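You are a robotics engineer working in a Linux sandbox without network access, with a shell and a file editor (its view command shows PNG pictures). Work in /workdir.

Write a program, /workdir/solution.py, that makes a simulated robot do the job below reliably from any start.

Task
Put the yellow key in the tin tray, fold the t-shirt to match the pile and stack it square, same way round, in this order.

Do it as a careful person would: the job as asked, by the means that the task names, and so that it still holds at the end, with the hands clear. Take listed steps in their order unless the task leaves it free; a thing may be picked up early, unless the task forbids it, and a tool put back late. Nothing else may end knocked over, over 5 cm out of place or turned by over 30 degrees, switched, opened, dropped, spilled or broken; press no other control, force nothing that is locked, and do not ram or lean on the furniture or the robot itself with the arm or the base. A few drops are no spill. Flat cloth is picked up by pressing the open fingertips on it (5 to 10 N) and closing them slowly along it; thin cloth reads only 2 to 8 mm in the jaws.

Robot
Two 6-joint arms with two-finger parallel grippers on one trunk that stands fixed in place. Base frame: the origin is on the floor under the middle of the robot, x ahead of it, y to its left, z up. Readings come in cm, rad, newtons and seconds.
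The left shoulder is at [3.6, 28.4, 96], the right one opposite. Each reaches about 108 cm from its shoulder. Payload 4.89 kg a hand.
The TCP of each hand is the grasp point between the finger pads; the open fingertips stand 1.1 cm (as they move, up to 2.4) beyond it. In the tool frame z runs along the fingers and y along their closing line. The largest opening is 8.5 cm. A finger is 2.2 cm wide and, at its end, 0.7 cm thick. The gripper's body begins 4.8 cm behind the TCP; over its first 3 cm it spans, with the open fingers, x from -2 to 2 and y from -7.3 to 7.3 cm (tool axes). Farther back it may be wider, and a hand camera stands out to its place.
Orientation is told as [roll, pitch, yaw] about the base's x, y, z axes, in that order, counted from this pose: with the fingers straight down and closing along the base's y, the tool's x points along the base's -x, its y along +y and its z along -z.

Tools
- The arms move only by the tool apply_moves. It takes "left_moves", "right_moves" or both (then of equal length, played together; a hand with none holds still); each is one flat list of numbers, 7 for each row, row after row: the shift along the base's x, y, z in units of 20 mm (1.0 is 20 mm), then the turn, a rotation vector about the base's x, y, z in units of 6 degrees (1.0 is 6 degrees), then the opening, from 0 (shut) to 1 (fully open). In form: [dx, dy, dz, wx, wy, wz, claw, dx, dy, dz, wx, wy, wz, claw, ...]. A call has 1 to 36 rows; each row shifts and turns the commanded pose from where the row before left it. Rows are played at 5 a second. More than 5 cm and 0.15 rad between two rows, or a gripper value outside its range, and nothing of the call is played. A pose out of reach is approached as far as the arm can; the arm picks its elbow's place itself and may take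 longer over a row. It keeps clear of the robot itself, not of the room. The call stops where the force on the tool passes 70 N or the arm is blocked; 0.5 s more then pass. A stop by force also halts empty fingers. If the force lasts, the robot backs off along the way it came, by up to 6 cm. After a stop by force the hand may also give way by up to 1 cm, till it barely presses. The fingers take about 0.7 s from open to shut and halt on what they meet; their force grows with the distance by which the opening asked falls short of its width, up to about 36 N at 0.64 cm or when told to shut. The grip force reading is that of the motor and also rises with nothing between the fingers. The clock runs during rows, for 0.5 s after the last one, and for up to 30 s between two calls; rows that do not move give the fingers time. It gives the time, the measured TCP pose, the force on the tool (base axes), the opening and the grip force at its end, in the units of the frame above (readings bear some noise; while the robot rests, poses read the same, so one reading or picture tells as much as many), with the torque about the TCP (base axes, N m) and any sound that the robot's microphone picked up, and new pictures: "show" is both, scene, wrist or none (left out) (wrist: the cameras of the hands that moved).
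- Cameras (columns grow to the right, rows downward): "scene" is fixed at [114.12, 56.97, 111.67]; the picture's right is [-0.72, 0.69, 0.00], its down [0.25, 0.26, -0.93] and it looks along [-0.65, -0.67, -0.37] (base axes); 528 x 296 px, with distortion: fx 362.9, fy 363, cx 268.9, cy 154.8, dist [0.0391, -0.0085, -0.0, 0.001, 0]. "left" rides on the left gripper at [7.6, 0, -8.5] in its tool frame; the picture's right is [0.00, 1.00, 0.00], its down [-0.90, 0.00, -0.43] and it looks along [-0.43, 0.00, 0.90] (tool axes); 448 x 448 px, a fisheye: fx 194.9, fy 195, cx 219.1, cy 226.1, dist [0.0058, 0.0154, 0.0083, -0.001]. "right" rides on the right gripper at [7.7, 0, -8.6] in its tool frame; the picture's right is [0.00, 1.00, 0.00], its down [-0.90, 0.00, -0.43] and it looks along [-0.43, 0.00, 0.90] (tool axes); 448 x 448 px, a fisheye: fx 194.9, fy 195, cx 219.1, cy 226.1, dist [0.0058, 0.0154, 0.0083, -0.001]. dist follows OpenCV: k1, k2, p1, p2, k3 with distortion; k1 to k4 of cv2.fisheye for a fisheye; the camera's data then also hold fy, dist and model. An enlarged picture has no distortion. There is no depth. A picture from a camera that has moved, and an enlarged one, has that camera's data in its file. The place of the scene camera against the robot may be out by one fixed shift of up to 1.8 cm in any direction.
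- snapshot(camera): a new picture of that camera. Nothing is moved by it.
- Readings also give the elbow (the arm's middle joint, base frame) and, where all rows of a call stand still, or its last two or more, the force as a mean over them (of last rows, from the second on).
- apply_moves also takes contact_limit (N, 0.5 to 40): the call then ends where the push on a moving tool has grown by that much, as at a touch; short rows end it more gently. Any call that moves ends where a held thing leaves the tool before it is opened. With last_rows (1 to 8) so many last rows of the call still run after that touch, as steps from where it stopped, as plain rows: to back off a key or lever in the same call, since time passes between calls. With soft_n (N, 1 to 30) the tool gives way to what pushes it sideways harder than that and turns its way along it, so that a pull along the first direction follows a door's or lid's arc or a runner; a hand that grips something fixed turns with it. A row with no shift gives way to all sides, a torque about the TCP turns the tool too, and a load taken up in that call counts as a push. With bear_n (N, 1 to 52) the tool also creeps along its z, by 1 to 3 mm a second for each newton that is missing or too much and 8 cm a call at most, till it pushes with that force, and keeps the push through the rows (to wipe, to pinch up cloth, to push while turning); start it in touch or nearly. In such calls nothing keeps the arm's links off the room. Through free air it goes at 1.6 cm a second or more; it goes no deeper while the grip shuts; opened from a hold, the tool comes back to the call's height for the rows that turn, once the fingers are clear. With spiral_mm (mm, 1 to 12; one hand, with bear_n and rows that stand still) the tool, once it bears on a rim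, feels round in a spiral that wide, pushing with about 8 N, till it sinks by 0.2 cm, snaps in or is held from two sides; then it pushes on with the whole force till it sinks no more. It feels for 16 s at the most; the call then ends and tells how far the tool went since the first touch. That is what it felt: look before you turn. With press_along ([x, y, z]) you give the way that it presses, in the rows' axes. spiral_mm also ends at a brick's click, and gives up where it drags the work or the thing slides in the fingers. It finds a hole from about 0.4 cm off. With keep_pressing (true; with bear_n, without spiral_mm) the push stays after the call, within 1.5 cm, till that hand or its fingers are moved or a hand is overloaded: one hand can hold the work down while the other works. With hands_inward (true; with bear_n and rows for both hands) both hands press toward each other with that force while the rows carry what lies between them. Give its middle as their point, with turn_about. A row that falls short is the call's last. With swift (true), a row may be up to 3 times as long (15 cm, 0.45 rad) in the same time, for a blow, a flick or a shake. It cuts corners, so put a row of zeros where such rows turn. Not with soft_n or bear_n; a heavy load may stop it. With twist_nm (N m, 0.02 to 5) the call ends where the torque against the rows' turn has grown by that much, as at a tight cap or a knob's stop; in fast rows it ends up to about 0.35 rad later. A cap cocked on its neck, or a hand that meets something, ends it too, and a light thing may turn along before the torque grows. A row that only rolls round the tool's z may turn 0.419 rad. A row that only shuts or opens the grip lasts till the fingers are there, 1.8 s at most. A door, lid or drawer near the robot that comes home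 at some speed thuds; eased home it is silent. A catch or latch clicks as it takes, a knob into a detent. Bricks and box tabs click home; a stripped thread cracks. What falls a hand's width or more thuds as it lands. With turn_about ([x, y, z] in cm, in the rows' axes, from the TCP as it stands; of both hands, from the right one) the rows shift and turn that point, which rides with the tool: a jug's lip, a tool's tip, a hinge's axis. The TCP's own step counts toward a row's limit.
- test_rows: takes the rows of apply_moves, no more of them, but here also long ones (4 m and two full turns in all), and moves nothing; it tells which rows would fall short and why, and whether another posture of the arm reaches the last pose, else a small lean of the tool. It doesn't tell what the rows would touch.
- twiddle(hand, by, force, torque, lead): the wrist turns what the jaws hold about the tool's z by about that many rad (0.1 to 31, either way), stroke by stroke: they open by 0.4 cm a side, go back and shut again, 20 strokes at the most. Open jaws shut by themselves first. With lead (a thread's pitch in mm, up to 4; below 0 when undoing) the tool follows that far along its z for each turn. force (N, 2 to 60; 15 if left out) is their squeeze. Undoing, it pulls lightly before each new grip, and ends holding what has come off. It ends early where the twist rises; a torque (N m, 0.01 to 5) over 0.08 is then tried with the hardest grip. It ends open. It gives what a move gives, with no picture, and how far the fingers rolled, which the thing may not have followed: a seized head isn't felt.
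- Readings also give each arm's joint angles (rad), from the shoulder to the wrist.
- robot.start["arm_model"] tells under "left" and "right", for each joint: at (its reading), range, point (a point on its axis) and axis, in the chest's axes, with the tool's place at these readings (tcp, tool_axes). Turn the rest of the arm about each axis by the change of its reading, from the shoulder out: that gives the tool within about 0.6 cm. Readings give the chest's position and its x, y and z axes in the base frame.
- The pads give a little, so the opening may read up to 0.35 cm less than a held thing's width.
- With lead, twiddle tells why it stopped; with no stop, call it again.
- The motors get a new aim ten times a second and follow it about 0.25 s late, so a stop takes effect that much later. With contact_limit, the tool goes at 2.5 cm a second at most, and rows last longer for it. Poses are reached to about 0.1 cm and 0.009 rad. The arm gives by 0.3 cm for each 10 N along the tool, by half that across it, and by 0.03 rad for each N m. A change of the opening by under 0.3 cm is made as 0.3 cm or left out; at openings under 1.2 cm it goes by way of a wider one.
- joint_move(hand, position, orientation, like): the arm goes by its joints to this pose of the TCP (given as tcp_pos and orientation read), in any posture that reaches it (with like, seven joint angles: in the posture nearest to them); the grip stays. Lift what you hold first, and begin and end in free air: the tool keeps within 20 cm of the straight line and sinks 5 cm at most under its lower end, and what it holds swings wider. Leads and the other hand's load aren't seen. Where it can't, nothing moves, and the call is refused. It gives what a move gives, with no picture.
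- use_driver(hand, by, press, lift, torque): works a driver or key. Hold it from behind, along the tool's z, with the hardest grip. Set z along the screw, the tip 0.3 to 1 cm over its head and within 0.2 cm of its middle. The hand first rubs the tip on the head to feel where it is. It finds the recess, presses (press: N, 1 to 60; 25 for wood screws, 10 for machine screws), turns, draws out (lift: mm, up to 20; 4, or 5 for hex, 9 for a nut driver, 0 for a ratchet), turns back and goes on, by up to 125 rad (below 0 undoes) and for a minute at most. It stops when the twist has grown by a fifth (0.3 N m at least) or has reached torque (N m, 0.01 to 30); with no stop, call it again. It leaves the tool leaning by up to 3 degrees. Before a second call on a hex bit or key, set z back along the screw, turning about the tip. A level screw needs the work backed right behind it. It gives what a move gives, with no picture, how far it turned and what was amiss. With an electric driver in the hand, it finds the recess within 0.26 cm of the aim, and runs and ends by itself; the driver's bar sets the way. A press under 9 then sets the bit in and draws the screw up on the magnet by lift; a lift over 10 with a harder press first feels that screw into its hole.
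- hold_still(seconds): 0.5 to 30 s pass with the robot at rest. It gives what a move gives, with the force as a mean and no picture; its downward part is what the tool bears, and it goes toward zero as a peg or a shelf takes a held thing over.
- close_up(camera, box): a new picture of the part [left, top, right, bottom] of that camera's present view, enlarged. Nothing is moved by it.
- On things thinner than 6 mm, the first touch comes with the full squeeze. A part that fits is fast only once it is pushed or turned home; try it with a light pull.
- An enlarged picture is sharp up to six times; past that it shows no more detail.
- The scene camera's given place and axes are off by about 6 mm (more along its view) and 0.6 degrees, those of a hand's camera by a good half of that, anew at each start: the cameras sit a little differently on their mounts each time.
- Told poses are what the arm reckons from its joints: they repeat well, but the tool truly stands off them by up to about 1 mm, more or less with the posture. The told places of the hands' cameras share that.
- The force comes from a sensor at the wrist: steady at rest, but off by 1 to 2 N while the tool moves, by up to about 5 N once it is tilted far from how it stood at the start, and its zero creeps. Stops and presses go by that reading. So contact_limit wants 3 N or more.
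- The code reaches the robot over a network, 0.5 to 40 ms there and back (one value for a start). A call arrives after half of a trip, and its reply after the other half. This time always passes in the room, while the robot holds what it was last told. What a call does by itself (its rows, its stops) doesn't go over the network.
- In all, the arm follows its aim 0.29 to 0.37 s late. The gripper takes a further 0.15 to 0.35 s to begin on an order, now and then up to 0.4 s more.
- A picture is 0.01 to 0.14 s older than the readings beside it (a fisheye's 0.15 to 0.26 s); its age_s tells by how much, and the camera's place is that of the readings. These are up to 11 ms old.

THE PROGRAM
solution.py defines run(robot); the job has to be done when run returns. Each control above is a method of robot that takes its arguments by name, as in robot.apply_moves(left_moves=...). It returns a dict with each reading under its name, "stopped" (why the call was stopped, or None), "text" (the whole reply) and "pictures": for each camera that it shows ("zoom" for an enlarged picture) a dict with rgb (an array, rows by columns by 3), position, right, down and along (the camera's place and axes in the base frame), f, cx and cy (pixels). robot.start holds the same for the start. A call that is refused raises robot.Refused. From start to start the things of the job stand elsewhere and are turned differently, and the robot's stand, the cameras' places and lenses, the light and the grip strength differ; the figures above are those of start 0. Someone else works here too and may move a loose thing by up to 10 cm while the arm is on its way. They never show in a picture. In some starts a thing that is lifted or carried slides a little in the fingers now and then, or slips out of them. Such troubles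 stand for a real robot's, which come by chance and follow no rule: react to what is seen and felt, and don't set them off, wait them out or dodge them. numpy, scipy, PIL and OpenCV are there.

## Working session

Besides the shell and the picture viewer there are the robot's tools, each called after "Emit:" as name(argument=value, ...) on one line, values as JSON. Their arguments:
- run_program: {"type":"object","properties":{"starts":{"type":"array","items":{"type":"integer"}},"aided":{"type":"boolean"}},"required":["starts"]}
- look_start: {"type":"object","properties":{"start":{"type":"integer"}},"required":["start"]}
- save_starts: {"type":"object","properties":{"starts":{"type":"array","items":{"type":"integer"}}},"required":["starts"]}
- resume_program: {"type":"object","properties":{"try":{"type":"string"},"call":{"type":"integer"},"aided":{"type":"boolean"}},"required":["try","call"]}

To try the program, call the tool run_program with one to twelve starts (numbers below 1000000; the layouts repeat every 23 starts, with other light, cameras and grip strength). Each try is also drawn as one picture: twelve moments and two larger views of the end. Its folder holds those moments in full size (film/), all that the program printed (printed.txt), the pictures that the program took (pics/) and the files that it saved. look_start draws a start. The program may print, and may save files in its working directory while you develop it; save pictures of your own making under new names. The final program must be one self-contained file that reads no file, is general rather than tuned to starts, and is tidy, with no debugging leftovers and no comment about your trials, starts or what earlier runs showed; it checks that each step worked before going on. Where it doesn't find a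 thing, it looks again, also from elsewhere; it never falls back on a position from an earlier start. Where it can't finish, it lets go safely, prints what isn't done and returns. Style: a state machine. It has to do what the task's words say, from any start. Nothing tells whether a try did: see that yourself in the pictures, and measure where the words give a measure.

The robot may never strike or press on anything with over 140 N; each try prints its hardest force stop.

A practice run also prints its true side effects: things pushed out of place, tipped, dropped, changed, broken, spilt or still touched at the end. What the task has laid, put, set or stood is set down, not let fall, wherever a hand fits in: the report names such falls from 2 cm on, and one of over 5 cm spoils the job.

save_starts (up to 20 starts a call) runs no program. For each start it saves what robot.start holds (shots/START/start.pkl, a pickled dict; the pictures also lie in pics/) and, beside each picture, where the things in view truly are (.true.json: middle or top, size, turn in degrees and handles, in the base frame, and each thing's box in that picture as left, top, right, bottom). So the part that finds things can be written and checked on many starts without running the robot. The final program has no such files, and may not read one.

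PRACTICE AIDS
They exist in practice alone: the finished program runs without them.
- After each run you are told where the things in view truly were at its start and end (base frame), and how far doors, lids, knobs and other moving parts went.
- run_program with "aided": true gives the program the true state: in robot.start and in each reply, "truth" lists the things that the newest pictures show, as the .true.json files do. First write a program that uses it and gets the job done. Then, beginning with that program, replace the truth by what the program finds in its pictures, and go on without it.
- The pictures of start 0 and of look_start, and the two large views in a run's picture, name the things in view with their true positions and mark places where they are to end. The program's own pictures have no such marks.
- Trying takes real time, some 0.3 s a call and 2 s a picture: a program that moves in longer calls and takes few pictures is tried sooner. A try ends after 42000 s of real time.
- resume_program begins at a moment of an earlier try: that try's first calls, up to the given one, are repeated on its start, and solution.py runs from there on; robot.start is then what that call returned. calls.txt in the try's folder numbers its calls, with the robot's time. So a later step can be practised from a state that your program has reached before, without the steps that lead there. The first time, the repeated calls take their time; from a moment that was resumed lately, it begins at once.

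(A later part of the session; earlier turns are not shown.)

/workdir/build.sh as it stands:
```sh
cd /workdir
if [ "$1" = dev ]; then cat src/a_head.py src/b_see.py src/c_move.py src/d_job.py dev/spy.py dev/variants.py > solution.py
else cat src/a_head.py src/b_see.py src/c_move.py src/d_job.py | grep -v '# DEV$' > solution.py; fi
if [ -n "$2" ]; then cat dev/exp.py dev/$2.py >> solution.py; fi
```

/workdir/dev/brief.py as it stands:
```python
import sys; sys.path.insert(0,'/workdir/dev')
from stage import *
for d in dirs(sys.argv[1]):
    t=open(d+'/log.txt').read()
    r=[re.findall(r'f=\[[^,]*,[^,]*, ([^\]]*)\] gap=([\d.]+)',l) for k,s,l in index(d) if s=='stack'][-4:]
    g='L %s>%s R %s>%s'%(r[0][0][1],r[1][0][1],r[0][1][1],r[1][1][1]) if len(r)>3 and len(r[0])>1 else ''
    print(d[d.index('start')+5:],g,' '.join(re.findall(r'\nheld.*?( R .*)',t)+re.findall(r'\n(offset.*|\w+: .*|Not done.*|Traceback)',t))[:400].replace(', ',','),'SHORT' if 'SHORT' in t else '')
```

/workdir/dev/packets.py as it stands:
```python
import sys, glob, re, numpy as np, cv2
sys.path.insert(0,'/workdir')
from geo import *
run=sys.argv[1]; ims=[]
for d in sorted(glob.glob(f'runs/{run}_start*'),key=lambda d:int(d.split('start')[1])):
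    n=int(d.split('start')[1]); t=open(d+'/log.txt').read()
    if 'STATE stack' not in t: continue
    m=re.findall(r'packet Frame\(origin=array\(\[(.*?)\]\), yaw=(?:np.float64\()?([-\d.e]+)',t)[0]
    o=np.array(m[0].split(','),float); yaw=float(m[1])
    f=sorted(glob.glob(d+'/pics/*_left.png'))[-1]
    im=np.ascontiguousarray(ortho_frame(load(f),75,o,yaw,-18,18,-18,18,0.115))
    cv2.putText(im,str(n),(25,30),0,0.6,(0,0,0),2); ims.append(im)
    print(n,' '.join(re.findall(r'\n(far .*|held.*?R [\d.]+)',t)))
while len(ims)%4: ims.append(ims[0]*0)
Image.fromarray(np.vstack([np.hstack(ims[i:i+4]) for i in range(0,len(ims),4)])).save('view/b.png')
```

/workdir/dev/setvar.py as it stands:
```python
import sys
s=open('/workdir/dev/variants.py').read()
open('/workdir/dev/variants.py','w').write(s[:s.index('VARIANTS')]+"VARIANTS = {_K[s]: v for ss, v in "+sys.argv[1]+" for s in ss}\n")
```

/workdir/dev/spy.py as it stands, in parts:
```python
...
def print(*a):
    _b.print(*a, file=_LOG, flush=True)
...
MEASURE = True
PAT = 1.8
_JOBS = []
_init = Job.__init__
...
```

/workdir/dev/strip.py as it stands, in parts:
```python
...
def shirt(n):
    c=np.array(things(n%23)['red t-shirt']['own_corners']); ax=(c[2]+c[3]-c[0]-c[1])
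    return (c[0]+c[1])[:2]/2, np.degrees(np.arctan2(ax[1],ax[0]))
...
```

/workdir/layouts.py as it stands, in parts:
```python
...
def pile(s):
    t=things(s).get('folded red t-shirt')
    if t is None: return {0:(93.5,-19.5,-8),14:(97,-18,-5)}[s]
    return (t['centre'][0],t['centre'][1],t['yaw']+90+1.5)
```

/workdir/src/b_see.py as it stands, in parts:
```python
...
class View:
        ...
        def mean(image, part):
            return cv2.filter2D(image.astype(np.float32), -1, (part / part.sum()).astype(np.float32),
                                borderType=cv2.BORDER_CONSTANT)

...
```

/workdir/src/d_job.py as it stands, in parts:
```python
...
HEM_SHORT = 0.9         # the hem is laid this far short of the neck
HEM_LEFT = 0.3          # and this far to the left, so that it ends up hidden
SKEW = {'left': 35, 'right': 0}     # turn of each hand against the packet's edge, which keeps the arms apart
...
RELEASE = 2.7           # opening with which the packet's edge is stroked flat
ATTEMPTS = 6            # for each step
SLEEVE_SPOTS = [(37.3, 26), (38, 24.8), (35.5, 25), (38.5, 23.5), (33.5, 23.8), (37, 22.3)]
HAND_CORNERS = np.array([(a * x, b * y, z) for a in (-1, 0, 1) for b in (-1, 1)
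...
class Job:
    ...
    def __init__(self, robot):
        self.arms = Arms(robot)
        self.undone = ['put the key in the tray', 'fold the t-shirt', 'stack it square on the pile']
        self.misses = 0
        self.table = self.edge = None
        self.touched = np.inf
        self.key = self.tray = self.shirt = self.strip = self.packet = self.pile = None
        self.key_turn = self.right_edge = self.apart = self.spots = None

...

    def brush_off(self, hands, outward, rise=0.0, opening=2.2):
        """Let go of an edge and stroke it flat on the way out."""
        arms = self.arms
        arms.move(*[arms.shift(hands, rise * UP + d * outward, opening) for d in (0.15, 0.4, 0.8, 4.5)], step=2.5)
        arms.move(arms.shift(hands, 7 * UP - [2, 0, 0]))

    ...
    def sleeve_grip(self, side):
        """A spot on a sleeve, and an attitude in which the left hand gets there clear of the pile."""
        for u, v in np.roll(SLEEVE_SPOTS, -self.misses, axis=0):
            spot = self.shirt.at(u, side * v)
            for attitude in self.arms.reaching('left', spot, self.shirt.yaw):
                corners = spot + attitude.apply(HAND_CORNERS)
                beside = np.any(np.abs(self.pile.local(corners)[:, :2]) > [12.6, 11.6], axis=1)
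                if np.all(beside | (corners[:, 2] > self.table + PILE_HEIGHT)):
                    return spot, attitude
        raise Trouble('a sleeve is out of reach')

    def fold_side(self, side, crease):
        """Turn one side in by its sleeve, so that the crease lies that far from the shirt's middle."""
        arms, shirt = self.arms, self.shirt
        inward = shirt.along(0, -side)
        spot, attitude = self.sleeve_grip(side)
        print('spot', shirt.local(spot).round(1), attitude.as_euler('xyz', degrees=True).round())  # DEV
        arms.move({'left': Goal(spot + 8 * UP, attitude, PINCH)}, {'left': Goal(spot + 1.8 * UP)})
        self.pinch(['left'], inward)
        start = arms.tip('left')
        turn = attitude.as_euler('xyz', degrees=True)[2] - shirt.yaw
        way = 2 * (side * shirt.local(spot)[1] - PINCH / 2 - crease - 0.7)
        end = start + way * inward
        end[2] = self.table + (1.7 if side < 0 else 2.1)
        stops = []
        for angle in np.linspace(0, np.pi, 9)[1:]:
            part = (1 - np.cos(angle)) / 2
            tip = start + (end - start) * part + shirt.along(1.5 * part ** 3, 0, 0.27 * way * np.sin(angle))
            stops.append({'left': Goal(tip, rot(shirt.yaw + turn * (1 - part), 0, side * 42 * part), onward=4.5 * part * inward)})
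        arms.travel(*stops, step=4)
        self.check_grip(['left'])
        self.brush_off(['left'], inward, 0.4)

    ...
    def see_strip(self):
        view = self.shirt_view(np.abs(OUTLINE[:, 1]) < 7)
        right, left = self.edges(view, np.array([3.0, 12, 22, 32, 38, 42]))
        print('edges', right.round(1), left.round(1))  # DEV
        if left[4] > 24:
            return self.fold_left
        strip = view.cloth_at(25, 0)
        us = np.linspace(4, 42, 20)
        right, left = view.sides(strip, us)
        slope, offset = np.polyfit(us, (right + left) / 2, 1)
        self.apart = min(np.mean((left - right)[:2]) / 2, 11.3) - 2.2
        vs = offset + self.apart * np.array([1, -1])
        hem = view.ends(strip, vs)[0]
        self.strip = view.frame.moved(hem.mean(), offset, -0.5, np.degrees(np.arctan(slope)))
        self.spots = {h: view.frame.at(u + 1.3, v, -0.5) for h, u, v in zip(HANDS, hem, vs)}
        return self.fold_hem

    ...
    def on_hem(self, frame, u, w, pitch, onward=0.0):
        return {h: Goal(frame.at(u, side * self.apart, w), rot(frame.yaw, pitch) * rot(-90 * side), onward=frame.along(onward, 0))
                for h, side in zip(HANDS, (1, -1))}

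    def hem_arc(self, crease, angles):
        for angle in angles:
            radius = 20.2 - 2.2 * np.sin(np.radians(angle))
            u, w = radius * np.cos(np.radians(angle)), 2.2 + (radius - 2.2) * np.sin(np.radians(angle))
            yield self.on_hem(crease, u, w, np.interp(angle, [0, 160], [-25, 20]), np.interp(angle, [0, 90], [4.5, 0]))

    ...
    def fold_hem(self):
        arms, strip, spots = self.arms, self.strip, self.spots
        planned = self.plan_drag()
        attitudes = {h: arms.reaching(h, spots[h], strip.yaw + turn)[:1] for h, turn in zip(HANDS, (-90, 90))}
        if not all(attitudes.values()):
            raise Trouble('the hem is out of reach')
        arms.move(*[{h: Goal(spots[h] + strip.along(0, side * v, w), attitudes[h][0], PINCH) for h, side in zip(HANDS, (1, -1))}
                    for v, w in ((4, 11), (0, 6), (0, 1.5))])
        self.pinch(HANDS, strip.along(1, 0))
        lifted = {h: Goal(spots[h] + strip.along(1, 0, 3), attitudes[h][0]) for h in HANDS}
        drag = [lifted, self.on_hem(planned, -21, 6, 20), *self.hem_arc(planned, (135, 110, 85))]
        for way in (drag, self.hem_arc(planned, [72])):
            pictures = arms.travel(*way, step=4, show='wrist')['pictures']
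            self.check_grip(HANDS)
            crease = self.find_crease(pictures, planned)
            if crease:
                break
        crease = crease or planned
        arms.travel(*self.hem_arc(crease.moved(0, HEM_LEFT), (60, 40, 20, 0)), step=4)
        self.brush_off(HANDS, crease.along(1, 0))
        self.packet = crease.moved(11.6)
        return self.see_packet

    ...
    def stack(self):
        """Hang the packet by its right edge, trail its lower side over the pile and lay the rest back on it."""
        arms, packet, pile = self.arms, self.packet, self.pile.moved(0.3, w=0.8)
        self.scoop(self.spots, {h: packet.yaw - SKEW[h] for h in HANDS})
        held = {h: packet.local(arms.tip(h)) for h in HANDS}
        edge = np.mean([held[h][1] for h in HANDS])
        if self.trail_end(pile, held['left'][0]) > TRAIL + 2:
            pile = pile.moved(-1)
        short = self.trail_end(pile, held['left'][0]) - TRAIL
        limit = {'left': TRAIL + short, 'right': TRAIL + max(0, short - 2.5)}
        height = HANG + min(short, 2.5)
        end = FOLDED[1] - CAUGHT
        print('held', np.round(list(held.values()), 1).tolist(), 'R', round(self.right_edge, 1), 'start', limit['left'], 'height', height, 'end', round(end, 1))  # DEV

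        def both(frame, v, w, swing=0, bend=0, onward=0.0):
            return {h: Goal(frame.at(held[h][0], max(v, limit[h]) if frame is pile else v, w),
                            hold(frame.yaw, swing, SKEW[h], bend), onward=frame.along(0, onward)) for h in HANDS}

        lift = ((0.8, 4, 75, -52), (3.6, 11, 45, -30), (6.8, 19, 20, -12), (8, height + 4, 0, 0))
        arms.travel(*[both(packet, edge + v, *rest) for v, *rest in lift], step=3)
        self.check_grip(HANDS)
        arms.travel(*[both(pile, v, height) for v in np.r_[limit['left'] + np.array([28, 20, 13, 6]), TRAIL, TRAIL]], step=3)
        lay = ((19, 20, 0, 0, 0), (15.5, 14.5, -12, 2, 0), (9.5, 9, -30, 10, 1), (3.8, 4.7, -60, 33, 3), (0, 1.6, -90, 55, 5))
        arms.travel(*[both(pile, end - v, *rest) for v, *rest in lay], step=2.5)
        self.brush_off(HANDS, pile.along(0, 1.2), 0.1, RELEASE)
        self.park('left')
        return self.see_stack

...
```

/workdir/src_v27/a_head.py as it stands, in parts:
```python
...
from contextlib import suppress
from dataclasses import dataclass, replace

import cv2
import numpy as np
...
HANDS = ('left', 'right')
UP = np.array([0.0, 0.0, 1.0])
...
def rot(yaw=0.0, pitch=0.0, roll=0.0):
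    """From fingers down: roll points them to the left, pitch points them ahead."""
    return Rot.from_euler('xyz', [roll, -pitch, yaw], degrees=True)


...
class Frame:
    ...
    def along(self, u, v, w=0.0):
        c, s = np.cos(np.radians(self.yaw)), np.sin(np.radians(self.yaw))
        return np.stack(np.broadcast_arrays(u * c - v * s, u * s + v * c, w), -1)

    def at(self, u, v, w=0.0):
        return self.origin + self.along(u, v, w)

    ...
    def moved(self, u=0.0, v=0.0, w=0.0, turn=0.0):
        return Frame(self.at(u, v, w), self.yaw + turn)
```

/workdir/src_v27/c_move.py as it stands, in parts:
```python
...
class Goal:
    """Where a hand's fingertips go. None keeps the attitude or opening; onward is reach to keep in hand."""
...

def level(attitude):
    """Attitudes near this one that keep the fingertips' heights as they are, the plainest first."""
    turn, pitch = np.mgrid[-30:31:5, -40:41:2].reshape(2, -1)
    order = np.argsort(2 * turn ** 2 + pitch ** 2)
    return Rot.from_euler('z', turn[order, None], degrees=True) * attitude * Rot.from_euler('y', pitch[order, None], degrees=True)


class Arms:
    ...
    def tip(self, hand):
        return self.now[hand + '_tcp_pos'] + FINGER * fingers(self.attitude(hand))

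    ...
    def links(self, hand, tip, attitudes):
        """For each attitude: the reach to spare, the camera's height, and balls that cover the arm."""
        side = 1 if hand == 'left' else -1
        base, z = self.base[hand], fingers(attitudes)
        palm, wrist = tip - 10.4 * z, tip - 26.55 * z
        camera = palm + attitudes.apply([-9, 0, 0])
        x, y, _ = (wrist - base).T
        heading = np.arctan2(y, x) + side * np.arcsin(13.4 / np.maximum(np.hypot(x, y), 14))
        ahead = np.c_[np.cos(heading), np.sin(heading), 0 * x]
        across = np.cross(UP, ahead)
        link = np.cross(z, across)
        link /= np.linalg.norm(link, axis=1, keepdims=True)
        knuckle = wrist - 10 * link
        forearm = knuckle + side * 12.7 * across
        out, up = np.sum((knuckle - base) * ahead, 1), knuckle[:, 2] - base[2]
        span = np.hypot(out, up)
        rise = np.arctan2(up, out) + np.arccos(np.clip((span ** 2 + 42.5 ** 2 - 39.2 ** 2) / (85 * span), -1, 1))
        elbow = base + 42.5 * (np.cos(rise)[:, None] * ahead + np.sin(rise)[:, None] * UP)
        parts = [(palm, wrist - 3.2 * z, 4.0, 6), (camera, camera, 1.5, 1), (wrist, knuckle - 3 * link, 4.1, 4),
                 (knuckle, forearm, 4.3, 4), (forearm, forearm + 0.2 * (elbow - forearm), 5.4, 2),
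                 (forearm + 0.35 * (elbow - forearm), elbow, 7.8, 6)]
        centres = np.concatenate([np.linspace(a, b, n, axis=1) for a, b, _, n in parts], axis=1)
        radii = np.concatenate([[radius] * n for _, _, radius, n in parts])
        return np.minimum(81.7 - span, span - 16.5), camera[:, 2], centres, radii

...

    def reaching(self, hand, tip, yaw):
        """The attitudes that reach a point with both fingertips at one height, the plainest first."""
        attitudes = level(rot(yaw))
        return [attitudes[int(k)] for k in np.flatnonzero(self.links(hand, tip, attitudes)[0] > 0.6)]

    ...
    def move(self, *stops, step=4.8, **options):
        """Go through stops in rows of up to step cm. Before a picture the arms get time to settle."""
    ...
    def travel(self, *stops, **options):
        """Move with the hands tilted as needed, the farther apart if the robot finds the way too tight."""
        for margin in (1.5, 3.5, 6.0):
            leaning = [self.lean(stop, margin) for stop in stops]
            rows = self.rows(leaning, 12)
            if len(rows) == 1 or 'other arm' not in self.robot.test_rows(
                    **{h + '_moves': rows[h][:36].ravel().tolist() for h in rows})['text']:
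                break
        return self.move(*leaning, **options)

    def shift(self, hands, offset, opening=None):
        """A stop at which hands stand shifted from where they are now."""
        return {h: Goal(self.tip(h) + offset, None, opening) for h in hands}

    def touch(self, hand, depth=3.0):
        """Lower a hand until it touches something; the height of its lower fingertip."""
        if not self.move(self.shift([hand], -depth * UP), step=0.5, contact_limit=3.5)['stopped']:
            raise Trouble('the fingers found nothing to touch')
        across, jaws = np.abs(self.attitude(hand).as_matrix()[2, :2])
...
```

```bash
cd /workdir; cp -r src src_v29; python3 - <<'E'
def rep(a,b):
    global s
    assert s.count(a)==1,a
    s=s.replace(a,b)
s=open('src/c_move.py').read()
rep("""        parts = [(palm,""","""        shoulder = base - side * 13.6 * across
        parts = [(palm,""")
rep("(forearm + 0.35 * (elbow - forearm), elbow, 7.8, 6)]","(forearm + 0.35 * (elbow - forearm), elbow, 7.8, 6), (shoulder, shoulder + 0.5 * (elbow - base), 7.8, 5)]")
rep("""                break
        return self.move(*leaning, **options)
""","""                break
        try:
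            return self.move(*leaning, **options)
        except Trouble:
            hand = next(iter(rows))
            passed = 1 + np.argmin([np.linalg.norm(stop[hand].tip - self.tip(hand)) for stop in stops])
            if 'other arm' not in self.now['text'] or passed == len(stops):
                raise
            return self.travel(*stops[passed:], **options)
""")
rep('''        """Move with the hands tilted as needed, the farther apart if the robot finds the way too tight."""
''','''        """Move with the hands tilted as needed, the farther apart if the robot finds the way too tight.

        A stop at which the arms would still meet is left out.
        """
''')
open('src/c_move.py','w').write(s)
s=open('src/d_job.py').read()
rep("self.on_hem(planned, -21, 6, 20)","self.on_hem(planned, -21, 6, 10)")
rep('''    def brush_off(self, hands, outward, rise=0.0, opening=2.2):
        """Let go of an edge and stroke it flat on the way out."""
        arms = self.arms
        arms.move(*[arms.shift(hands, rise * UP + d * outward, opening) for d in (0.15, 0.4, 0.8, 4.5)], step=2.5)
''','''    def brush_off(self, hands, outward, clearance, opening=2.2):
        """Let go of an edge and stroke it flat, with the rear fingertip passing that far above where it was held."""
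        arms, starts = self.arms, {}
        for hand in hands:
            attitude = arms.attitude(hand)
            rear = -np.sign(attitude.apply([0, 1, 0]) @ outward)
            corners = attitude.apply([(x, rear * (opening / 2 + y), 0) for x in (-1.1, 1.1) for y in (0, 0.7)])
            starts[hand] = arms.tip(hand) + max(0.1, clearance - corners[:, 2].min()) * UP
        print('rise', [round(starts[h][2] - arms.tip(h)[2], 1) for h in hands])  # DEV
        arms.move(*[{h: Goal(starts[h] + d * outward, None, opening) for h in hands} for d in (0.15, 0.4, 0.8, 4.5)], step=2.5)
''')
rep("self.brush_off(['left'], inward, 0.4)","self.brush_off(['left'], inward, 1.1)")
rep("self.brush_off(HANDS, crease.along(1, 0))","self.brush_off(HANDS, crease.along(1, 0), 0.45)")
rep("self.brush_off(HANDS, pile.along(0, 1.2), 0.1, RELEASE)","self.brush_off(HANDS, pile.along(0, 1.2), 0.3, RELEASE)")
rep("SLEEVE_SPOTS = [(37.3, 26), (38, 24.8), (35.5, 25), (38.5, 23.5), (33.5, 23.8), (37, 22.3)]","SLEEVE_SPOTS = [(37.3, 26), (35.5, 25), (33.5, 23.8), (33, 22.5), (35, 21.8), (38, 23.5)]")
rep('''        """A spot on a sleeve, and an attitude in which the left hand gets there clear of the pile."""
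        for u, v in np.roll(SLEEVE_SPOTS, -self.misses, axis=0):
            spot = self.shirt.at(u, side * v)
            for attitude in self.arms.reaching('left', spot, self.shirt.yaw):
''','''        """A spot on a sleeve, and an attitude, if possible untwisted, in which the left hand gets there clear of the pile."""
        for twist, (u, v) in product((5, 30), np.roll(SLEEVE_SPOTS, -self.misses, axis=0)):
            spot = self.shirt.at(u, side * v)
            for attitude in self.arms.reaching('left', spot, self.shirt.yaw, twist):
''')
rep("0.27 * way * np.sin(angle)","7.2 * np.sin(angle)")
rep("HEM_LEFT = 0.3          # and this far to the left, so that it ends up hidden","HEM_INSET = 0.8         # and this far inside the right edge, so that it ends up hidden")
rep("self.key_turn = self.right_edge = self.apart = self.spots = None","self.key_turn = self.right_edge = self.apart = self.taper = self.spots = None")
rep("        self.apart = min(","        self.taper = np.mean((left - right)[-2:] - (left - right)[:2])\n        self.apart = min(")
rep("        arms.travel(*self.hem_arc(crease.moved(0, HEM_LEFT), (60, 40, 20, 0)), step=4)","        aside = np.clip(HEM_INSET - self.taper / 2, -0.6, 0.4)\n        arms.travel(*self.hem_arc(crease.moved(0, aside), (60, 40, 20, 0)), step=4)")
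rep("pile = self.arms, self.packet, self.pile.moved(0.3, w=0.8)","pile = self.arms, self.packet, self.pile.moved(0.5, w=0.8)")
rep("            pile = pile.moved(-1)","            pile = pile.moved(-1.2)")
open('src/d_job.py','w').write(s)
s=open('src/c_move.py').read()
rep('''def level(attitude):
    """Attitudes near this one that keep the fingertips' heights as they are, the plainest first."""
    turn, pitch = np.mgrid[-30:31:5, -40:41:2].reshape(2, -1)''','''def level(attitude, twist=30):
    """Attitudes near this one that keep the fingertips' heights as they are, the plainest first."""
    turn, pitch = np.mgrid[-twist:twist + 1:5, -40:41:2].reshape(2, -1)''')
rep("def reaching(self, hand, tip, yaw):","def reaching(self, hand, tip, yaw, twist=30):")
rep("attitudes = level(rot(yaw))","attitudes = level(rot(yaw), twist)")
open('src/c_move.py','w').write(s)
s=open('src/a_head.py').read()
rep("from dataclasses import dataclass, replace\n","from dataclasses import dataclass, replace\nfrom itertools import product\n")
open('src/a_head.py','w').write(s)
s=open('dev/spy.py').read()
rep("PAT = 1.8\n","PAT = 0\n")
open('dev/spy.py','w').write(s)
E
python3 dev/setvar.py "[]"; sh build.sh dev; for g in "0 1 2 3 4 5" "6 7 8 9 10 11" "12 13 14 15 16 17" "18 19 20 21 22"; do python3 dev/mock2.py q $g > "/tmp/mock_${g%% *}.txt" 2>&1 & done; wait; cat /tmp/mock_0.txt /tmp/mock_6.txt /tmp/mock_12.txt /tmp/mock_18.txt | sed "s/'cam.*'reachr'/r/; s/'//g; s/  */ /g; s/height.*end 8.4//" | cut -c1-200; python3 dev/mock2.py v 3 13| grep rise
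```

```text
0 t 104 {reachl: (0.1, 35), r: (0.2, 71), apart: (0.8, 88)} [[ 35.5 -25. 0. ] [ 0. -34. -1.], [37.3 26. 0. ] [0. 0. 4.], start -11.0 ] packet [72. 21. 4.]
1 t 104 {reachl: (0.2, 22), r: (0.7, 82), apart: (1.3, 87)} [[ 33. -22.5 0. ] [ 0. -14. -1.], [37.3 26. 0. ] [ 0. -2. -1.], start -11.0 ] packet [67. 21. 0.]
2 t 104 {reachl: (1.6, 44), r: (0.7, 92), apart: (1.3, 88)} [[ 37.3 -26. 0. ] [ 0. 0. -6.], [37.3 26. 0. ] [ 0. 0. -6.], start -11.0 ] packet [66. 31. 1.]
3 t 102 {reachl: (0.7, 28), r: (0.5, 90), apart: (2.2, 70)} [[ 37.3 -26. 0. ] [ 0. 0. -3.], [37.3 26. 0. ] [ 0. 0. -3.], start -11.0 ] packet [71. 39. 4.]
4 t 105 {reachl: (0.2, 22), r: (0.7, 83), apart: (2.2, 72)} [[ 37.3 -26. 0. ] [ 0. -6. -7.], [37.3 26. 0. ] [ 0. 0. -7.], start -11.0 ] packet [66. 20. 1.]
5 t 106 {reachl: (0.4, 36), r: (0.4, 56), apart: (1.7, 79)} [[ 37.3 -26. 0. ] [ -0. -4. -11.], [37.3 26. 0. ] [ -0. -20. -6.], start -11.0 ] packet [72. 38. 2.]
6 t 105 {reachl: (0.7, 83), r: (0.7, 71), apart: (1.3, 89)} [[ 37.3 -26. 0. ] [ 0. 0. -6.], [37.3 26. 0. ] [ 0. 0. -6.], start -11.0 ] packet [67. 33. 1.]
7 t 105 {reachl: (0.0, 35), r: (0.9, 92), apart: (1.1, 92)} [[ 37.3 -26. 0. ] [ -0. -14. -7.], [37.3 26. 0. ] [ 0. 0. -2.], start -11.0 ] packet [67. 28. 1.]
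8 t 105 {reachl: (0.2, 36), r: (0.0, 56), apart: (1.5, 75)} [[ 37.3 -26. 0. ] [ 0. -20. -4.], [37.3 26. 0. ] [ -0. -16. 1.], start -11.0 ] packet [72. 34. 1.]
9 t 105 {reachl: (0.7, 21), r: (0.5, 71), apart: (2.1, 76)} [[ 37.3 -26. 0. ] [ 0. -4. 1.], [37.3 26. 0. ] [0. 0. 1.], start -11.0 ] packet [67. 33. 1.]
10 t 104 {reachl: (0.3, 22), r: (0.2, 72), apart: (1.2, 88)} [[ 37.3 -26. 0. ] [ 0. -16. -4.], [37.3 26. 0. ] [0. 0. 1.], start -11.0 ] packet [72. 25. 1.]
11 t 104 {reachl: (0.6, 27), r: (0.5, 92), apart: (2.0, 76)} [[ 37.3 -26. 0. ] [ 0. -12. -2.], [37.3 26. 0. ] [ 0. 0. -2.], start -11.0 ] packet [67. 28. 0.]
12 t 106 {reachl: (0.4, 23), r: (0.8, 81), apart: (1.0, 90)} [[ 37.3 -26. 0. ] [ 0. -2. 0.], [37.3 26. 0. ] [0. 0. 0.], start -11.0 ] packet [69. 35. 0.]
13 t 107 {reachl: (0.1, 84), r: (0.7, 84), apart: (0.4, 90)} [[ 37.3 -26. 0. ] [ 0. -26. -14.], [37.3 26. 0. ] [ 0. -32. -9.], start -8.75 ] packet [77. 24. 3.]
14 t 106 {reachl: (0.3, 22), r: (0.1, 55), apart: (0.9, 89)} [[ 37.3 -26. 0. ] [ 0. -22. -12.], [37.3 26. 0. ] [ 0. -28. -2.], start -11.0 ] packet [77. 34. 1.]
15 t 104 {reachl: (-0.1, 21), r: (0.6, 91), apart: (2.0, 76)} [[ 37.3 -26. 0. ] [-0. -4. 1.], [37.3 26. 0. ] [0. 0. 1.], start -11.0 ] packet [66. 25. 1.]
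16 t 104 {reachl: (-0.0, 21), r: (0.7, 82), apart: (1.3, 87)} [[ 37.3 -26. 0. ] [-0. -6. 1.], [37.3 26. 0. ] [0. 0. 1.], start -11.0 ] packet [66. 21. 1.]
17 t 105 {reachl: (0.0, 82), r: (0.7, 82), apart: (0.7, 88)} [[ 37.3 -26. 0. ] [ 0. -22. -4.], [37.3 26. 0. ] [ 0. 0. -4.], start -6.25 ] packet [67. 19. 1.]
18 t 103 {reachl: (0.1, 80), r: (0.8, 80), apart: (1.4, 86)} [[ 37.3 -26. 0. ] [ 0. -20. 4.], [37.3 26. 0. ] [0. 0. 4.], start -9.25 ] packet [66. 17. 4.]
19 t 104 {reachl: (0.2, 21), r: (0.8, 82), apart: (0.4, 88)} [[ 37.3 -26. 0. ] [ 0. -10. -8.], [37.3 26. 0. ] [ 0. -4. -8.], start -11.0 ] packet [67. 25. 2.]
20 t 106 {reachl: (0.4, 28), r: (0.7, 84), apart: (2.5, 93)} [[ 37.3 -26. 0. ] [ -0. -36. 5.], [37.3 26. 0. ] [ 0. 0. 10.], start -11.0 ] packet [71. 23. 10.]
21 t 105 {reachl: (0.2, 22), r: (0.6, 92), apart: (0.2, 88)} [[ 37.3 -26. 0. ] [ 0. -4. 0.], [37.3 26. 0. ] [0. 0. 0.], start -11.0 ] packet [67. 24. 0.]
22 t 106 {reachl: (0.2, 22), r: (0.8, 89), apart: (1.1, 89)} [[ 37.3 -26. 0. ] [ 0. -16. 5.], [37.3 26. 0. ] [0. 0. 5.], start -11.0 ] packet [66. 22. 5.]
rise [np.float64(0.4)]
rise [np.float64(0.4)]
rise [np.float64(0.1), np.float64(1.8)]
rise [np.float64(0.1), np.float64(0.8)]
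rise [np.float64(1.4)]
rise [np.float64(1.4)]
rise [np.float64(0.1), np.float64(1.3)]
rise [np.float64(0.1), np.float64(0.5)]
```

```bash
cd /workdir; python3 - <<'E'
def rep(a,b):
    global s
    assert s.count(a)==1,a
    s=s.replace(a,b)
s=open('src/d_job.py').read()
rep("def brush_off(self, hands, outward, clearance, opening=2.2):","def brush_off(self, hands, outward, clearance=-np.inf, opening=2.2):")
rep("with the rear fingertip passing that far above where it was held.","the rear fingertip at least that far above where it was held.")
rep("self.brush_off(HANDS, pile.along(0, 1.2), 0.3, RELEASE)","self.brush_off(HANDS, pile.along(0, 1.2), opening=RELEASE)")
rep("print('rise', [round(starts[h][2] - arms.tip(h)[2], 1) for h in hands])","print('rise', np.round([starts[h][2] - arms.tip(h)[2] for h in hands], 1))")
open('src/d_job.py','w').write(s)
E
sh build.sh dev; python3 dev/mock2.py v 3 | grep -E 'rise|TROUBLE|Not done|Trace'
```

```text
rise [0.4]
rise [0.4]
rise [0.1 1.8]
rise [0.1 0.1]
```

Emit:
run_program(starts=[23,24,25,26,28,32,36,37,46,47,49,70], aided=true)

```text
start 23: the program ran to its end; ended at 141 s after 67 calls; force stops 0; side effects: none; picture: runs/030_start23/film.png
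truly, at the start (base frame, cm): yellow key middle [67.5, -15.9, 74.9], turned 66.0 degrees; key tray top [65.0, -27.0, 74.4], turned -90.0 degrees; red t-shirt middle [88.1, 22.0, 74.2], its own corners (two of the hem, then the upper outer ends) [[63.5, 2.0, 74.2], [60.9, 38.3, 74.3], [98.8, 50.3, 74.3], [102.8, -4.4, 74.3]], the middle of its top edge [110.4, 23.7, 74.2], 100% lying open; tin tray middle [65.0, -27.0, 75.1], turned -90.0 degrees; folded red t-shirt middle [91.4, -22.3, 77.1], turned -92.0 degrees; folded red t-shirt middle [91.1, -23.4, 75.0], turned -95.0 degrees
truly, at the end (base frame, cm): yellow key middle [64.8, -26.6, 75.3], turned -4.0 degrees; key tray top [65.0, -27.0, 74.4], turned -90.0 degrees; red t-shirt middle [91.2, -23.0, 79.2], its own corners (two of the hem, then the upper outer ends) [[101.8, -14.6, 78.9], [102.9, -29.5, 77.4], [93.9, -18.3, 78.2], [94.4, -27.3, 79.5]], the middle of its top edge [103.4, -24.3, 78.9], 29% lying open; folded red t-shirt middle [91.4, -22.3, 77.1], turned -92.0 degrees; folded red t-shirt middle [91.1, -23.4, 75.0], turned -95.0 degrees; tin tray middle [65.0, -27.0, 75.1], turned -90.0 degrees

start 24: the program ran to its end; ended at 127 s after 59 calls; force stops 0; side effects: none; picture: runs/030_start24/film.png
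truly, at the start (base frame, cm): yellow key middle [58.7, -4.5, 74.9], turned 12.0 degrees; key tray top [60.0, -22.0, 74.4], turned -90.0 degrees; red t-shirt middle [86.5, 21.0, 74.2], its own corners (two of the hem, then the upper outer ends) [[60.3, 3.1, 74.2], [60.8, 39.6, 74.3], [99.6, 48.2, 74.3], [98.8, -6.7, 74.3]], the middle of its top edge [108.9, 20.7, 74.2], 100% lying open; tin tray middle [60.0, -22.0, 75.1], turned -90.0 degrees; folded red t-shirt middle [84.7, -17.7, 77.1], turned -80.0 degrees
truly, at the end (base frame, cm): yellow key middle [59.8, -21.8, 75.3], turned -2.0 degrees; key tray top [60.0, -22.0, 74.4], turned -90.0 degrees; red t-shirt middle [83.0, -18.6, 79.4], its own corners (two of the hem, then the upper outer ends) [[92.6, -3.9, 80.1], [88.3, -19.4, 78.3], [81.8, -14.5, 78.2], [87.5, -22.7, 79.5]], the middle of its top edge [95.9, -18.4, 78.3], 29% lying open; folded red t-shirt middle [84.7, -17.7, 77.1], turned -80.0 degrees; folded red t-shirt middle [85.0, -17.9, 75.0], turned -83.0 degrees; tin tray middle [60.0, -22.0, 75.1], turned -90.0 degrees

start 25: the program ran to its end; ended at 127 s after 61 calls; force stops 0; side effects: none; picture: runs/030_start25/film.png
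truly, at the start (base frame, cm): yellow key middle [55.8, 2.7, 74.9], turned 175.0 degrees; key tray top [55.0, -17.0, 74.4], turned -90.0 degrees; red t-shirt middle [79.2, 31.9, 74.2], its own corners (two of the hem, then the upper outer ends) [[51.4, 16.6, 74.2], [55.4, 52.8, 74.3], [94.8, 57.8, 74.3], [88.8, 3.2, 74.3]], the middle of its top edge [101.5, 29.5, 74.2], 100% lying open; tin tray middle [55.0, -17.0, 75.1], turned -90.0 degrees; folded red t-shirt middle [81.7, -15.3, 77.1], turned -101.0 degrees; folded red t-shirt middle [81.3, -16.7, 75.0], turned -104.0 degrees
truly, at the end (base frame, cm): yellow key middle [54.8, -17.0, 75.3], turned -180.0 degrees; key tray top [55.0, -17.0, 74.4], turned -90.0 degrees; red t-shirt middle [80.2, -15.1, 79.6], its own corners (two of the hem, then the upper outer ends) [[94.0, -11.9, 78.6], [89.3, -20.9, 78.8], [81.7, -10.5, 78.2], [82.6, -20.7, 80.7]], the middle of its top edge [91.2, -18.8, 79.8], 26% lying open; folded red t-shirt middle [81.7, -15.3, 77.1], turned -101.0 degrees; folded red t-shirt middle [81.3, -16.7, 75.0], turned -104.0 degrees; tin tray middle [55.0, -17.0, 75.1], turned -90.0 degrees

start 26: the program ran to its end; ended at 124 s after 59 calls; force stops 0; side effects: none; picture: runs/030_start26/film.png
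truly, at the start (base frame, cm): yellow key middle [59.6, 4.9, 74.9], turned 97.0 degrees; key tray top [57.4, -8.5, 74.4], turned 11.0 degrees; red t-shirt middle [80.3, 40.1, 74.2], its own corners (two of the hem, then the upper outer ends) [[53.4, 23.2, 74.2], [55.3, 59.7, 74.3], [94.4, 66.9, 74.3], [91.6, 12.1, 74.3]], the middle of its top edge [102.7, 39.0, 74.2], 100% lying open; tin tray middle [57.4, -8.5, 75.1], turned 11.0 degrees; folded red t-shirt middle [83.1, -6.4, 77.1], turned -100.0 degrees; folded red t-shirt middle [82.7, -7.8, 75.0], turned -103.0 degrees
truly, at the end (base frame, cm): yellow key middle [57.5, -8.6, 75.3], turned 101.0 degrees; red t-shirt middle [82.1, -6.6, 79.5], its own corners (two of the hem, then the upper outer ends) [[94.4, -2.7, 78.7], [91.5, -11.0, 78.3], [81.5, -9.1, 79.2], [84.9, -11.5, 79.6]], the middle of its top edge [93.8, -10.1, 78.4], 27% lying open; folded red t-shirt middle [83.1, -6.4, 77.1], turned -100.0 degrees; folded red t-shirt middle [82.7, -7.8, 75.0], turned -103.0 degrees; tin tray middle [57.4, -8.5, 75.1], turned 11.0 degrees

start 28: the program ran to its end; ended at 124 s after 59 calls; force stops 0; side effects: none; picture: runs/030_start28/film.png
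truly, at the start (base frame, cm): yellow key middle [62.5, 2.3, 74.9], turned 111.0 degrees; key tray top [65.0, -12.0, 74.4], turned -90.0 degrees; red t-shirt middle [88.0, 38.8, 74.2], its own corners (two of the hem, then the upper outer ends) [[59.0, 25.9, 74.2], [66.0, 61.7, 74.3], [105.7, 63.3, 74.3], [95.2, 9.4, 74.3]], the middle of its top edge [110.0, 34.5, 74.2], 100% lying open; tin tray middle [65.0, -12.0, 75.1], turned -90.0 degrees
truly, at the end (base frame, cm): yellow key middle [64.8, -11.9, 75.3], turned -180.0 degrees; key tray top [65.0, -12.0, 74.4], turned -90.0 degrees; red t-shirt middle [89.4, -8.4, 79.5], its own corners (two of the hem, then the upper outer ends) [[101.5, -8.4, 79.1], [96.2, -13.6, 78.3], [91.4, -5.1, 78.2], [94.0, -12.7, 79.9]], the middle of its top edge [101.5, -11.2, 79.0], 27% lying open; folded red t-shirt middle [90.2, -9.7, 77.1], turned -103.0 degrees; folded red t-shirt middle [89.8, -10.8, 75.0], turned -106.0 degrees; tin tray middle [65.0, -12.0, 75.1], turned -90.0 degrees

start 32: the program ran to its end; ended at 125 s after 59 calls; force stops 0; side effects: none; picture: runs/030_start32/film.png
truly, at the start (base frame, cm): yellow key middle [61.2, 6.1, 74.9], turned -34.0 degrees; key tray top [60.0, -17.0, 74.4], turned -90.0 degrees; red t-shirt middle [80.6, 33.4, 74.2], its own corners (two of the hem, then the upper outer ends) [[54.9, 14.8, 74.2], [54.4, 51.3, 74.3], [92.9, 61.0, 74.3], [93.7, 6.1, 74.3]], the middle of its top edge [103.0, 33.7, 74.2], 100% lying open; tin tray middle [60.0, -17.0, 75.1], turned -90.0 degrees
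truly, at the end (base frame, cm): yellow key middle [59.7, -16.6, 75.3], turned 0.0 degrees; key tray top [60.0, -17.0, 74.4], turned -90.0 degrees; red t-shirt middle [86.9, -12.9, 79.4], its own corners (two of the hem, then the upper outer ends) [[99.6, -9.8, 78.6], [95.0, -20.3, 78.3], [91.4, -8.9, 78.2], [90.4, -18.3, 79.5]], the middle of its top edge [98.0, -17.6, 78.3], 27% lying open; folded red t-shirt middle [86.9, -14.0, 77.1], turned -108.0 degrees; folded red t-shirt middle [86.5, -14.7, 75.0], turned -111.0 degrees; tin tray middle [60.0, -17.0, 75.1], turned -90.0 degrees

start 36: the program ran to its end; ended at 133 s after 59 calls; force stops 0; side effects: none; picture: runs/030_start36/film.png
truly, at the start (base frame, cm): yellow key middle [74.3, -2.8, 74.9], turned -87.0 degrees; key tray top [70.0, -27.0, 74.4], turned -90.0 degrees; red t-shirt middle [93.1, 25.1, 74.2], its own corners (two of the hem, then the upper outer ends) [[63.5, 13.7, 74.2], [72.3, 49.0, 74.3], [112.0, 48.6, 74.3], [98.7, -4.6, 74.3]], the middle of its top edge [114.8, 19.6, 74.2], 100% lying open; tin tray middle [70.0, -27.0, 75.1], turned -90.0 degrees; folded red t-shirt middle [92.1, -30.3, 77.1], turned -98.0 degrees; folded red t-shirt middle [91.7, -31.8, 75.0], turned -101.0 degrees
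truly, at the end (base frame, cm): yellow key middle [70.2, -27.0, 75.3], turned 2.0 degrees; key tray top [70.0, -27.0, 74.4], turned -90.0 degrees; red t-shirt middle [89.4, -31.3, 79.1], its own corners (two of the hem, then the upper outer ends) [[102.6, -25.3, 78.8], [99.9, -41.2, 78.3], [91.3, -30.0, 78.3], [91.6, -35.6, 79.6]], the middle of its top edge [101.1, -32.8, 79.0], 29% lying open; folded red t-shirt middle [92.1, -30.3, 77.1], turned -98.0 degrees; folded red t-shirt middle [91.7, -31.8, 75.0], turned -101.0 degrees; tin tray middle [70.0, -27.0, 75.1], turned -90.0 degrees

start 37: the program ran to its end; ended at 129 s after 60 calls; force stops 0; side effects: none; picture: runs/030_start37/film.png
truly, at the start (base frame, cm): yellow key middle [67.3, -0.2, 74.9], turned 131.0 degrees; key tray top [70.0, -17.0, 74.4], turned -90.0 degrees; red t-shirt middle [93.3, 34.6, 74.2], its own corners (two of the hem, then the upper outer ends) [[65.2, 19.8, 74.2], [69.9, 56.0, 74.3], [109.4, 60.2, 74.3], [102.4, 5.7, 74.3]], the middle of its top edge [115.5, 31.7, 74.2], 100% lying open; tin tray middle [70.0, -17.0, 75.1], turned -90.0 degrees; folded red t-shirt middle [93.5, -16.5, 77.1], turned -73.0 degrees; folded red t-shirt middle [93.7, -16.7, 75.0], turned -76.0 degrees
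truly, at the end (base frame, cm): yellow key middle [70.0, -17.2, 75.3], turned 178.0 degrees; key tray top [70.0, -17.0, 74.4], turned -90.0 degrees; red t-shirt middle [93.3, -17.4, 79.3], its own corners (two of the hem, then the upper outer ends) [[103.3, -9.3, 78.8], [101.1, -17.6, 78.3], [92.9, -12.8, 78.3], [98.6, -19.1, 79.7]], the middle of its top edge [105.4, -14.4, 78.5], 29% lying open; folded red t-shirt middle [93.5, -16.5, 77.1], turned -73.0 degrees; folded red t-shirt middle [93.7, -16.7, 75.0], turned -76.0 degrees; tin tray middle [70.0, -17.0, 75.1], turned -90.0 degrees

start 46: the program ran to its end; ended at 133 s after 59 calls; force stops 0; side effects: none; picture: runs/030_start46/film.png
truly, at the start (base frame, cm): yellow key middle [67.5, -15.9, 74.9], turned 66.0 degrees; key tray top [65.0, -27.0, 74.4], turned -90.0 degrees; red t-shirt middle [88.1, 22.0, 74.2], its own corners (two of the hem, then the upper outer ends) [[63.5, 2.0, 74.2], [60.9, 38.3, 74.3], [98.8, 50.3, 74.3], [102.8, -4.4, 74.3]], the middle of its top edge [110.4, 23.7, 74.2], 100% lying open; tin tray middle [65.0, -27.0, 75.1], turned -90.0 degrees; folded red t-shirt middle [91.4, -22.3, 77.1], turned -92.0 degrees
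truly, at the end (base frame, cm): yellow key middle [64.7, -26.8, 75.3], turned 0.0 degrees; key tray top [65.0, -27.0, 74.4], turned -90.0 degrees; red t-shirt middle [90.2, -22.0, 79.3], its own corners (two of the hem, then the upper outer ends) [[101.3, -13.0, 78.7], [101.5, -30.1, 78.3], [91.7, -20.8, 78.2], [92.8, -27.0, 79.3]], the middle of its top edge [102.4, -21.8, 79.0], 30% lying open; folded red t-shirt middle [91.4, -22.3, 77.1], turned -92.0 degrees; folded red t-shirt middle [91.1, -23.4, 75.0], turned -95.0 degrees; tin tray middle [65.0, -27.0, 75.1], turned -90.0 degrees

start 47: the program ran to its end; ended at 125 s after 59 calls; force stops 0; side effects: none; picture: runs/030_start47/film.png
truly, at the start (base frame, cm): yellow key middle [58.7, -4.5, 74.9], turned 12.0 degrees; key tray top [60.0, -22.0, 74.4], turned -90.0 degrees; red t-shirt middle [86.5, 21.0, 74.2], its own corners (two of the hem, then the upper outer ends) [[60.3, 3.1, 74.2], [60.8, 39.6, 74.3], [99.6, 48.2, 74.3], [98.8, -6.7, 74.3]], the middle of its top edge [108.9, 20.7, 74.2], 100% lying open; tin tray middle [60.0, -22.0, 75.1], turned -90.0 degrees; folded red t-shirt middle [84.7, -17.7, 77.1], turned -80.0 degrees; folded red t-shirt middle [85.0, -17.9, 75.0], turned -83.0 degrees
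truly, at the end (base frame, cm): yellow key middle [60.3, -22.2, 75.3], turned -4.0 degrees; key tray top [60.0, -22.0, 74.4], turned -90.0 degrees; red t-shirt middle [82.0, -18.2, 79.6], its own corners (two of the hem, then the upper outer ends) [[91.8, -4.7, 77.6], [85.9, -17.9, 79.0], [85.2, -20.9, 79.1], [86.4, -21.8, 80.5]], the middle of its top edge [94.9, -17.7, 78.3], 27% lying open; folded red t-shirt middle [84.7, -17.7, 77.1], turned -80.0 degrees; folded red t-shirt middle [85.0, -17.9, 75.0], turned -83.0 degrees; tin tray middle [60.0, -22.0, 75.1], turned -90.0 degrees

start 49: the program ran to its end; ended at 126 s after 59 calls; force stops 0; side effects: none; picture: runs/030_start49/film.png
truly, at the start (base frame, cm): yellow key middle [59.6, 4.9, 74.9], turned 97.0 degrees; key tray top [57.4, -8.5, 74.4], turned 11.0 degrees; red t-shirt middle [80.3, 40.1, 74.2], its own corners (two of the hem, then the upper outer ends) [[53.4, 23.2, 74.2], [55.3, 59.7, 74.3], [94.4, 66.9, 74.3], [91.6, 12.1, 74.3]], the middle of its top edge [102.7, 39.0, 74.2], 100% lying open; tin tray middle [57.4, -8.5, 75.1], turned 11.0 degrees; folded red t-shirt middle [83.1, -6.4, 77.1], turned -100.0 degrees; folded red t-shirt middle [82.7, -7.8, 75.0], turned -103.0 degrees
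truly, at the end (base frame, cm): yellow key middle [57.6, -8.4, 75.3], turned 102.0 degrees; key tray top [57.4, -8.5, 74.4], turned 11.0 degrees; red t-shirt middle [81.9, -6.1, 79.3], its own corners (two of the hem, then the upper outer ends) [[95.4, -1.7, 78.8], [92.4, -15.9, 78.3], [83.5, -2.6, 78.2], [84.7, -11.1, 79.3]], the middle of its top edge [93.0, -9.2, 78.9], 28% lying open; folded red t-shirt middle [83.1, -6.4, 77.1], turned -100.0 degrees; folded red t-shirt middle [82.7, -7.8, 75.0], turned -103.0 degrees; tin tray middle [57.4, -8.5, 75.1], turned 11.0 degrees

start 70: the program ran to its end; ended at 141 s after 68 calls; force stops 0; side effects: none; picture: runs/030_start70/film.png
truly, at the start (base frame, cm): yellow key middle [58.7, -4.5, 74.9], turned 12.0 degrees; key tray top [60.0, -22.0, 74.4], turned -90.0 degrees; red t-shirt middle [86.5, 21.0, 74.2], its own corners (two of the hem, then the upper outer ends) [[60.3, 3.1, 74.2], [60.8, 39.6, 74.3], [99.6, 48.2, 74.3], [98.8, -6.7, 74.3]], the middle of its top edge [108.9, 20.7, 74.2], 100% lying open; tin tray middle [60.0, -22.0, 75.1], turned -90.0 degrees; folded red t-shirt middle [84.7, -17.7, 77.1], turned -80.0 degrees; folded red t-shirt middle [85.0, -17.9, 75.0], turned -83.0 degrees
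truly, at the end (base frame, cm): yellow key middle [59.9, -22.0, 75.3], turned 0.0 degrees; key tray top [60.0, -22.0, 74.4], turned -90.0 degrees; red t-shirt middle [82.5, -18.3, 79.3], its own corners (two of the hem, then the upper outer ends) [[93.1, -3.9, 77.4], [87.8, -17.4, 78.3], [82.6, -22.1, 79.2], [87.2, -21.7, 79.7]], the middle of its top edge [95.6, -17.5, 78.3], 29% lying open; folded red t-shirt middle [84.7, -17.7, 77.1], turned -80.0 degrees; folded red t-shirt middle [85.0, -17.9, 75.0], turned -83.0 degrees; tin tray middle [60.0, -22.0, 75.1], turned -90.0 degrees
```

```bash
cd /workdir; python3 dev/brief.py 030 | sed 's/start -11.0 height 24.4 end 8.4//'; python3 dev/measure.py 030; python3 dev/packets.py 030 > /dev/null; for d in runs/030_start*; do echo ${d#*start} $(grep '^edges' $d/log.txt | head -1) $(grep '^rise' $d/log.txt | head -3 | cut -c6-); done
```

```text
23   R 9.2  take_key: the key is not in the fingers offset -1.3 outline [[-10.4,12.0],[-10.4,10.4]] 
24   R 9.5  offset -0.3 outline [[-12.6,11.2],[-10.6,11.0]] 
25   R 9.2  see_strip: the shirt is not where it was see_strip: the shirt is not where it was offset -0.7 outline [[-11.8,11.4],[-10.4,10.0]] 
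26   R 10.0  offset -1.3 outline [[-11.4,11.4],[-10.4,9.6]] 
28   R 9.8  offset 1.7 outline [[-11.2,11.2],[-9.0,11.2]] 
32   R 10.1  offset 0.6 outline [[-11.0,11.4],[-9.0,11.2]] 
36   R 8.9 start -9.75 height 25.65 end 8.4 offset -0.8 outline [[-12.8,10.2],[-11.2,9.6]] 
37   R 9.9  offset -0.5 outline [[-11.6,12.4],[-10.8,9.4]] 
46   R 8.8  offset 1.3 outline [[-12.0,11.8],[-11.0,11.4]] 
47   R 9.8  offset 0.3 outline [[-13.6,10.2],[-9.8,10.4]] 
49   R 9.4  offset 0.4 outline [[-11.6,11.2],[-10.6,10.4]] 
70   R 9.5  take_key: the key is not in the fingers offset 0.2 outline [[-13.4,10.4],[-10.0,10.4]] 
23 {} L [11.   9.7  9. ] R [-11.8 -12.  -11.5] w 23.2 | true u -11.4 11.4 v -10.9 11.7 c [-0.2 -0.7] neck [12.1 -1.6] top 81.5
24 {} L [11.3  9.6  9.9] R [-11.1 -12.1 -11.2] w 23.6 | true u -14.0 10.2 v -11.8 12.4 c [-1.8 -0.6] neck [10.9 -2.6] top 82.2
25 {} L [9.5 9.6 9.8] R [ -9.7 -11.6 -10.2] w 21.7 | true u -10.6 11.0 v -11.0 10.1 c [-1.5 -0.1] neck [10.  -1.6] top 82.9
26 {} L [ 8.8  9.5 10. ] R [-11.5 -11.5 -10.3] w 21.6 | true u -12.3 11.1 v -11.3 10.1 c [-1.  -0.4] neck [11.2 -1.8] top 82.4
28 {} L [18. 18. 18.] R [ -9.6 -11.   -9.5] w 29.1 | true u -10.3 10.1 v -10.1 11.7 c [-1.1  1.1] neck [11.3  1.1] top 82.6
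32 {} L [18. 18. 18.] R [ -9.9 -11.   -9.4] w 29.0 | true u -11.4 10.7 v -10.4 11.6 c [-0.3  1. ] neck [11.7  0. ] top 82.4
36 {} L [8.8 9.3 9.1] R [ -9.9 -13.4 -12.6] w 23.1 | true u -13.6 8.9 v -12.4 9.8 c [-2.5 -1.4] neck [ 9.3 -1.2] top 82.4
37 {} L [9.4 9.7 9.2] R [-12.1 -11.8 -11.2] w 22.2 | true u -13.2 11.2 v -11.7 9.5 c [-0.5 -0.8] neck [12.  -1.5] top 81.6
46 {} L [12.  11.3 11. ] R [-11.4 -11.5 -11.6] w 23.7 | true u -10.9 10.6 v -10.7 12.3 c [-1.2  0.3] neck [11.   0.9] top 81.9
47 {} L [11.  10.2 10.6] R [ -9.1 -11.   -9.6] w 22.6 | true u -14.4 10.4 v -11.1 10.5 c [-2.7 -0. ] neck [10.  -1.8] top 82.8
49 {} L [10.3 10.4 10.5] R [-11.  -11.6 -10.5] w 22.5 | true u -10.5 11.1 v -10.8 10.5 c [-1.2  0.1] neck [10.2 -1. ] top 81.7
70 {} L [12.2 10.2 10.5] R [-10.7 -11.1 -10.5] w 23.3 | true u -14.5 10.7 v -11.1 12.1 c [-2.3 -0.2] neck [10.8 -1.7] top 82.0
23 edges [ -9.6 -9.9 -9.9 -10. -10.2 -10.3] [10. 10.3 10.3 10.6 10.8 10.9] [0.4] [1.4] [0.1 0.7]
24 edges [-16.4 -15.1 -12.2 -11.4 -11.2 -11. ] [4.7 5.6 6.7 7.9 8.9 9.5] [0.4] [1.2] [0.1 0.4]
25 edges [ -9.4 -9.8 -9.8 -9.6 -10. -10.2] [9.4 9.2 9.2 9.4 9.6 9.8] [0.4] [0.4] [0.1 0.9]
26 edges [-12.9 -12.4 -11.8 -11.3 -11.3 -11.1] [6.9 7.2 7.8 8.5 9.1 9.3] [0.4] [0.4] [0.1 1.8]
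28 edges [ -9.6 -10.1 -10.1 -10. -10.4 -10.6] [ 9.2 9.3 9.5 9.6 10. 10. ] [1.1] [0.6] [0.1 1.6]
32 edges [ -9.9 -9.9 -10.2 -10.3 -10.9 -11.2] [9.5 9.2 8.9 9.1 9.1 9. ] [0.4] [0.5] [0.1 1. ]
36 edges [-9.2 -9.2 -9.5 -9.5 -9.8 -9.8] [10.2 10.4 10.7 10.9 11.2 11.4] [1.4] [1.3] [0.1 1.3]
37 edges [ -9.8 -10. -10. -9.9 -10.1 -10.3] [ 9.6 10. 10.2 10.1 10.3 10.3] [1.3] [1.2] [0.1 1.9]
46 edges [-9. -9.1 -8.9 -9. -9. -9.3] [10. 10.1 10.5 11. 11.4 11.5] [0.4] [1.3] [0.1 0.9]
47 edges [-11.4 -9.8 -9.4 -9.8 -10.4 -10.6] [ 9.2 9.2 9.2 9.6 9.8 10. ] [0.4] [1.3] [0.1 0.4]
49 edges [-9.5 -9.8 -9.9 -9.6 -9.8 -9.8] [ 9.5 10. 10.1 10.4 10.8 10.8] [0.4] [0.4] [0.1 1.7]
70 edges [-13.4 -11.5 -10.6 -10.5 -10.6 -10.4] [ 6.4 7.1 8. 8.8 9.5 10.1] [0.4] [1.2] [0.1 0.4]
```

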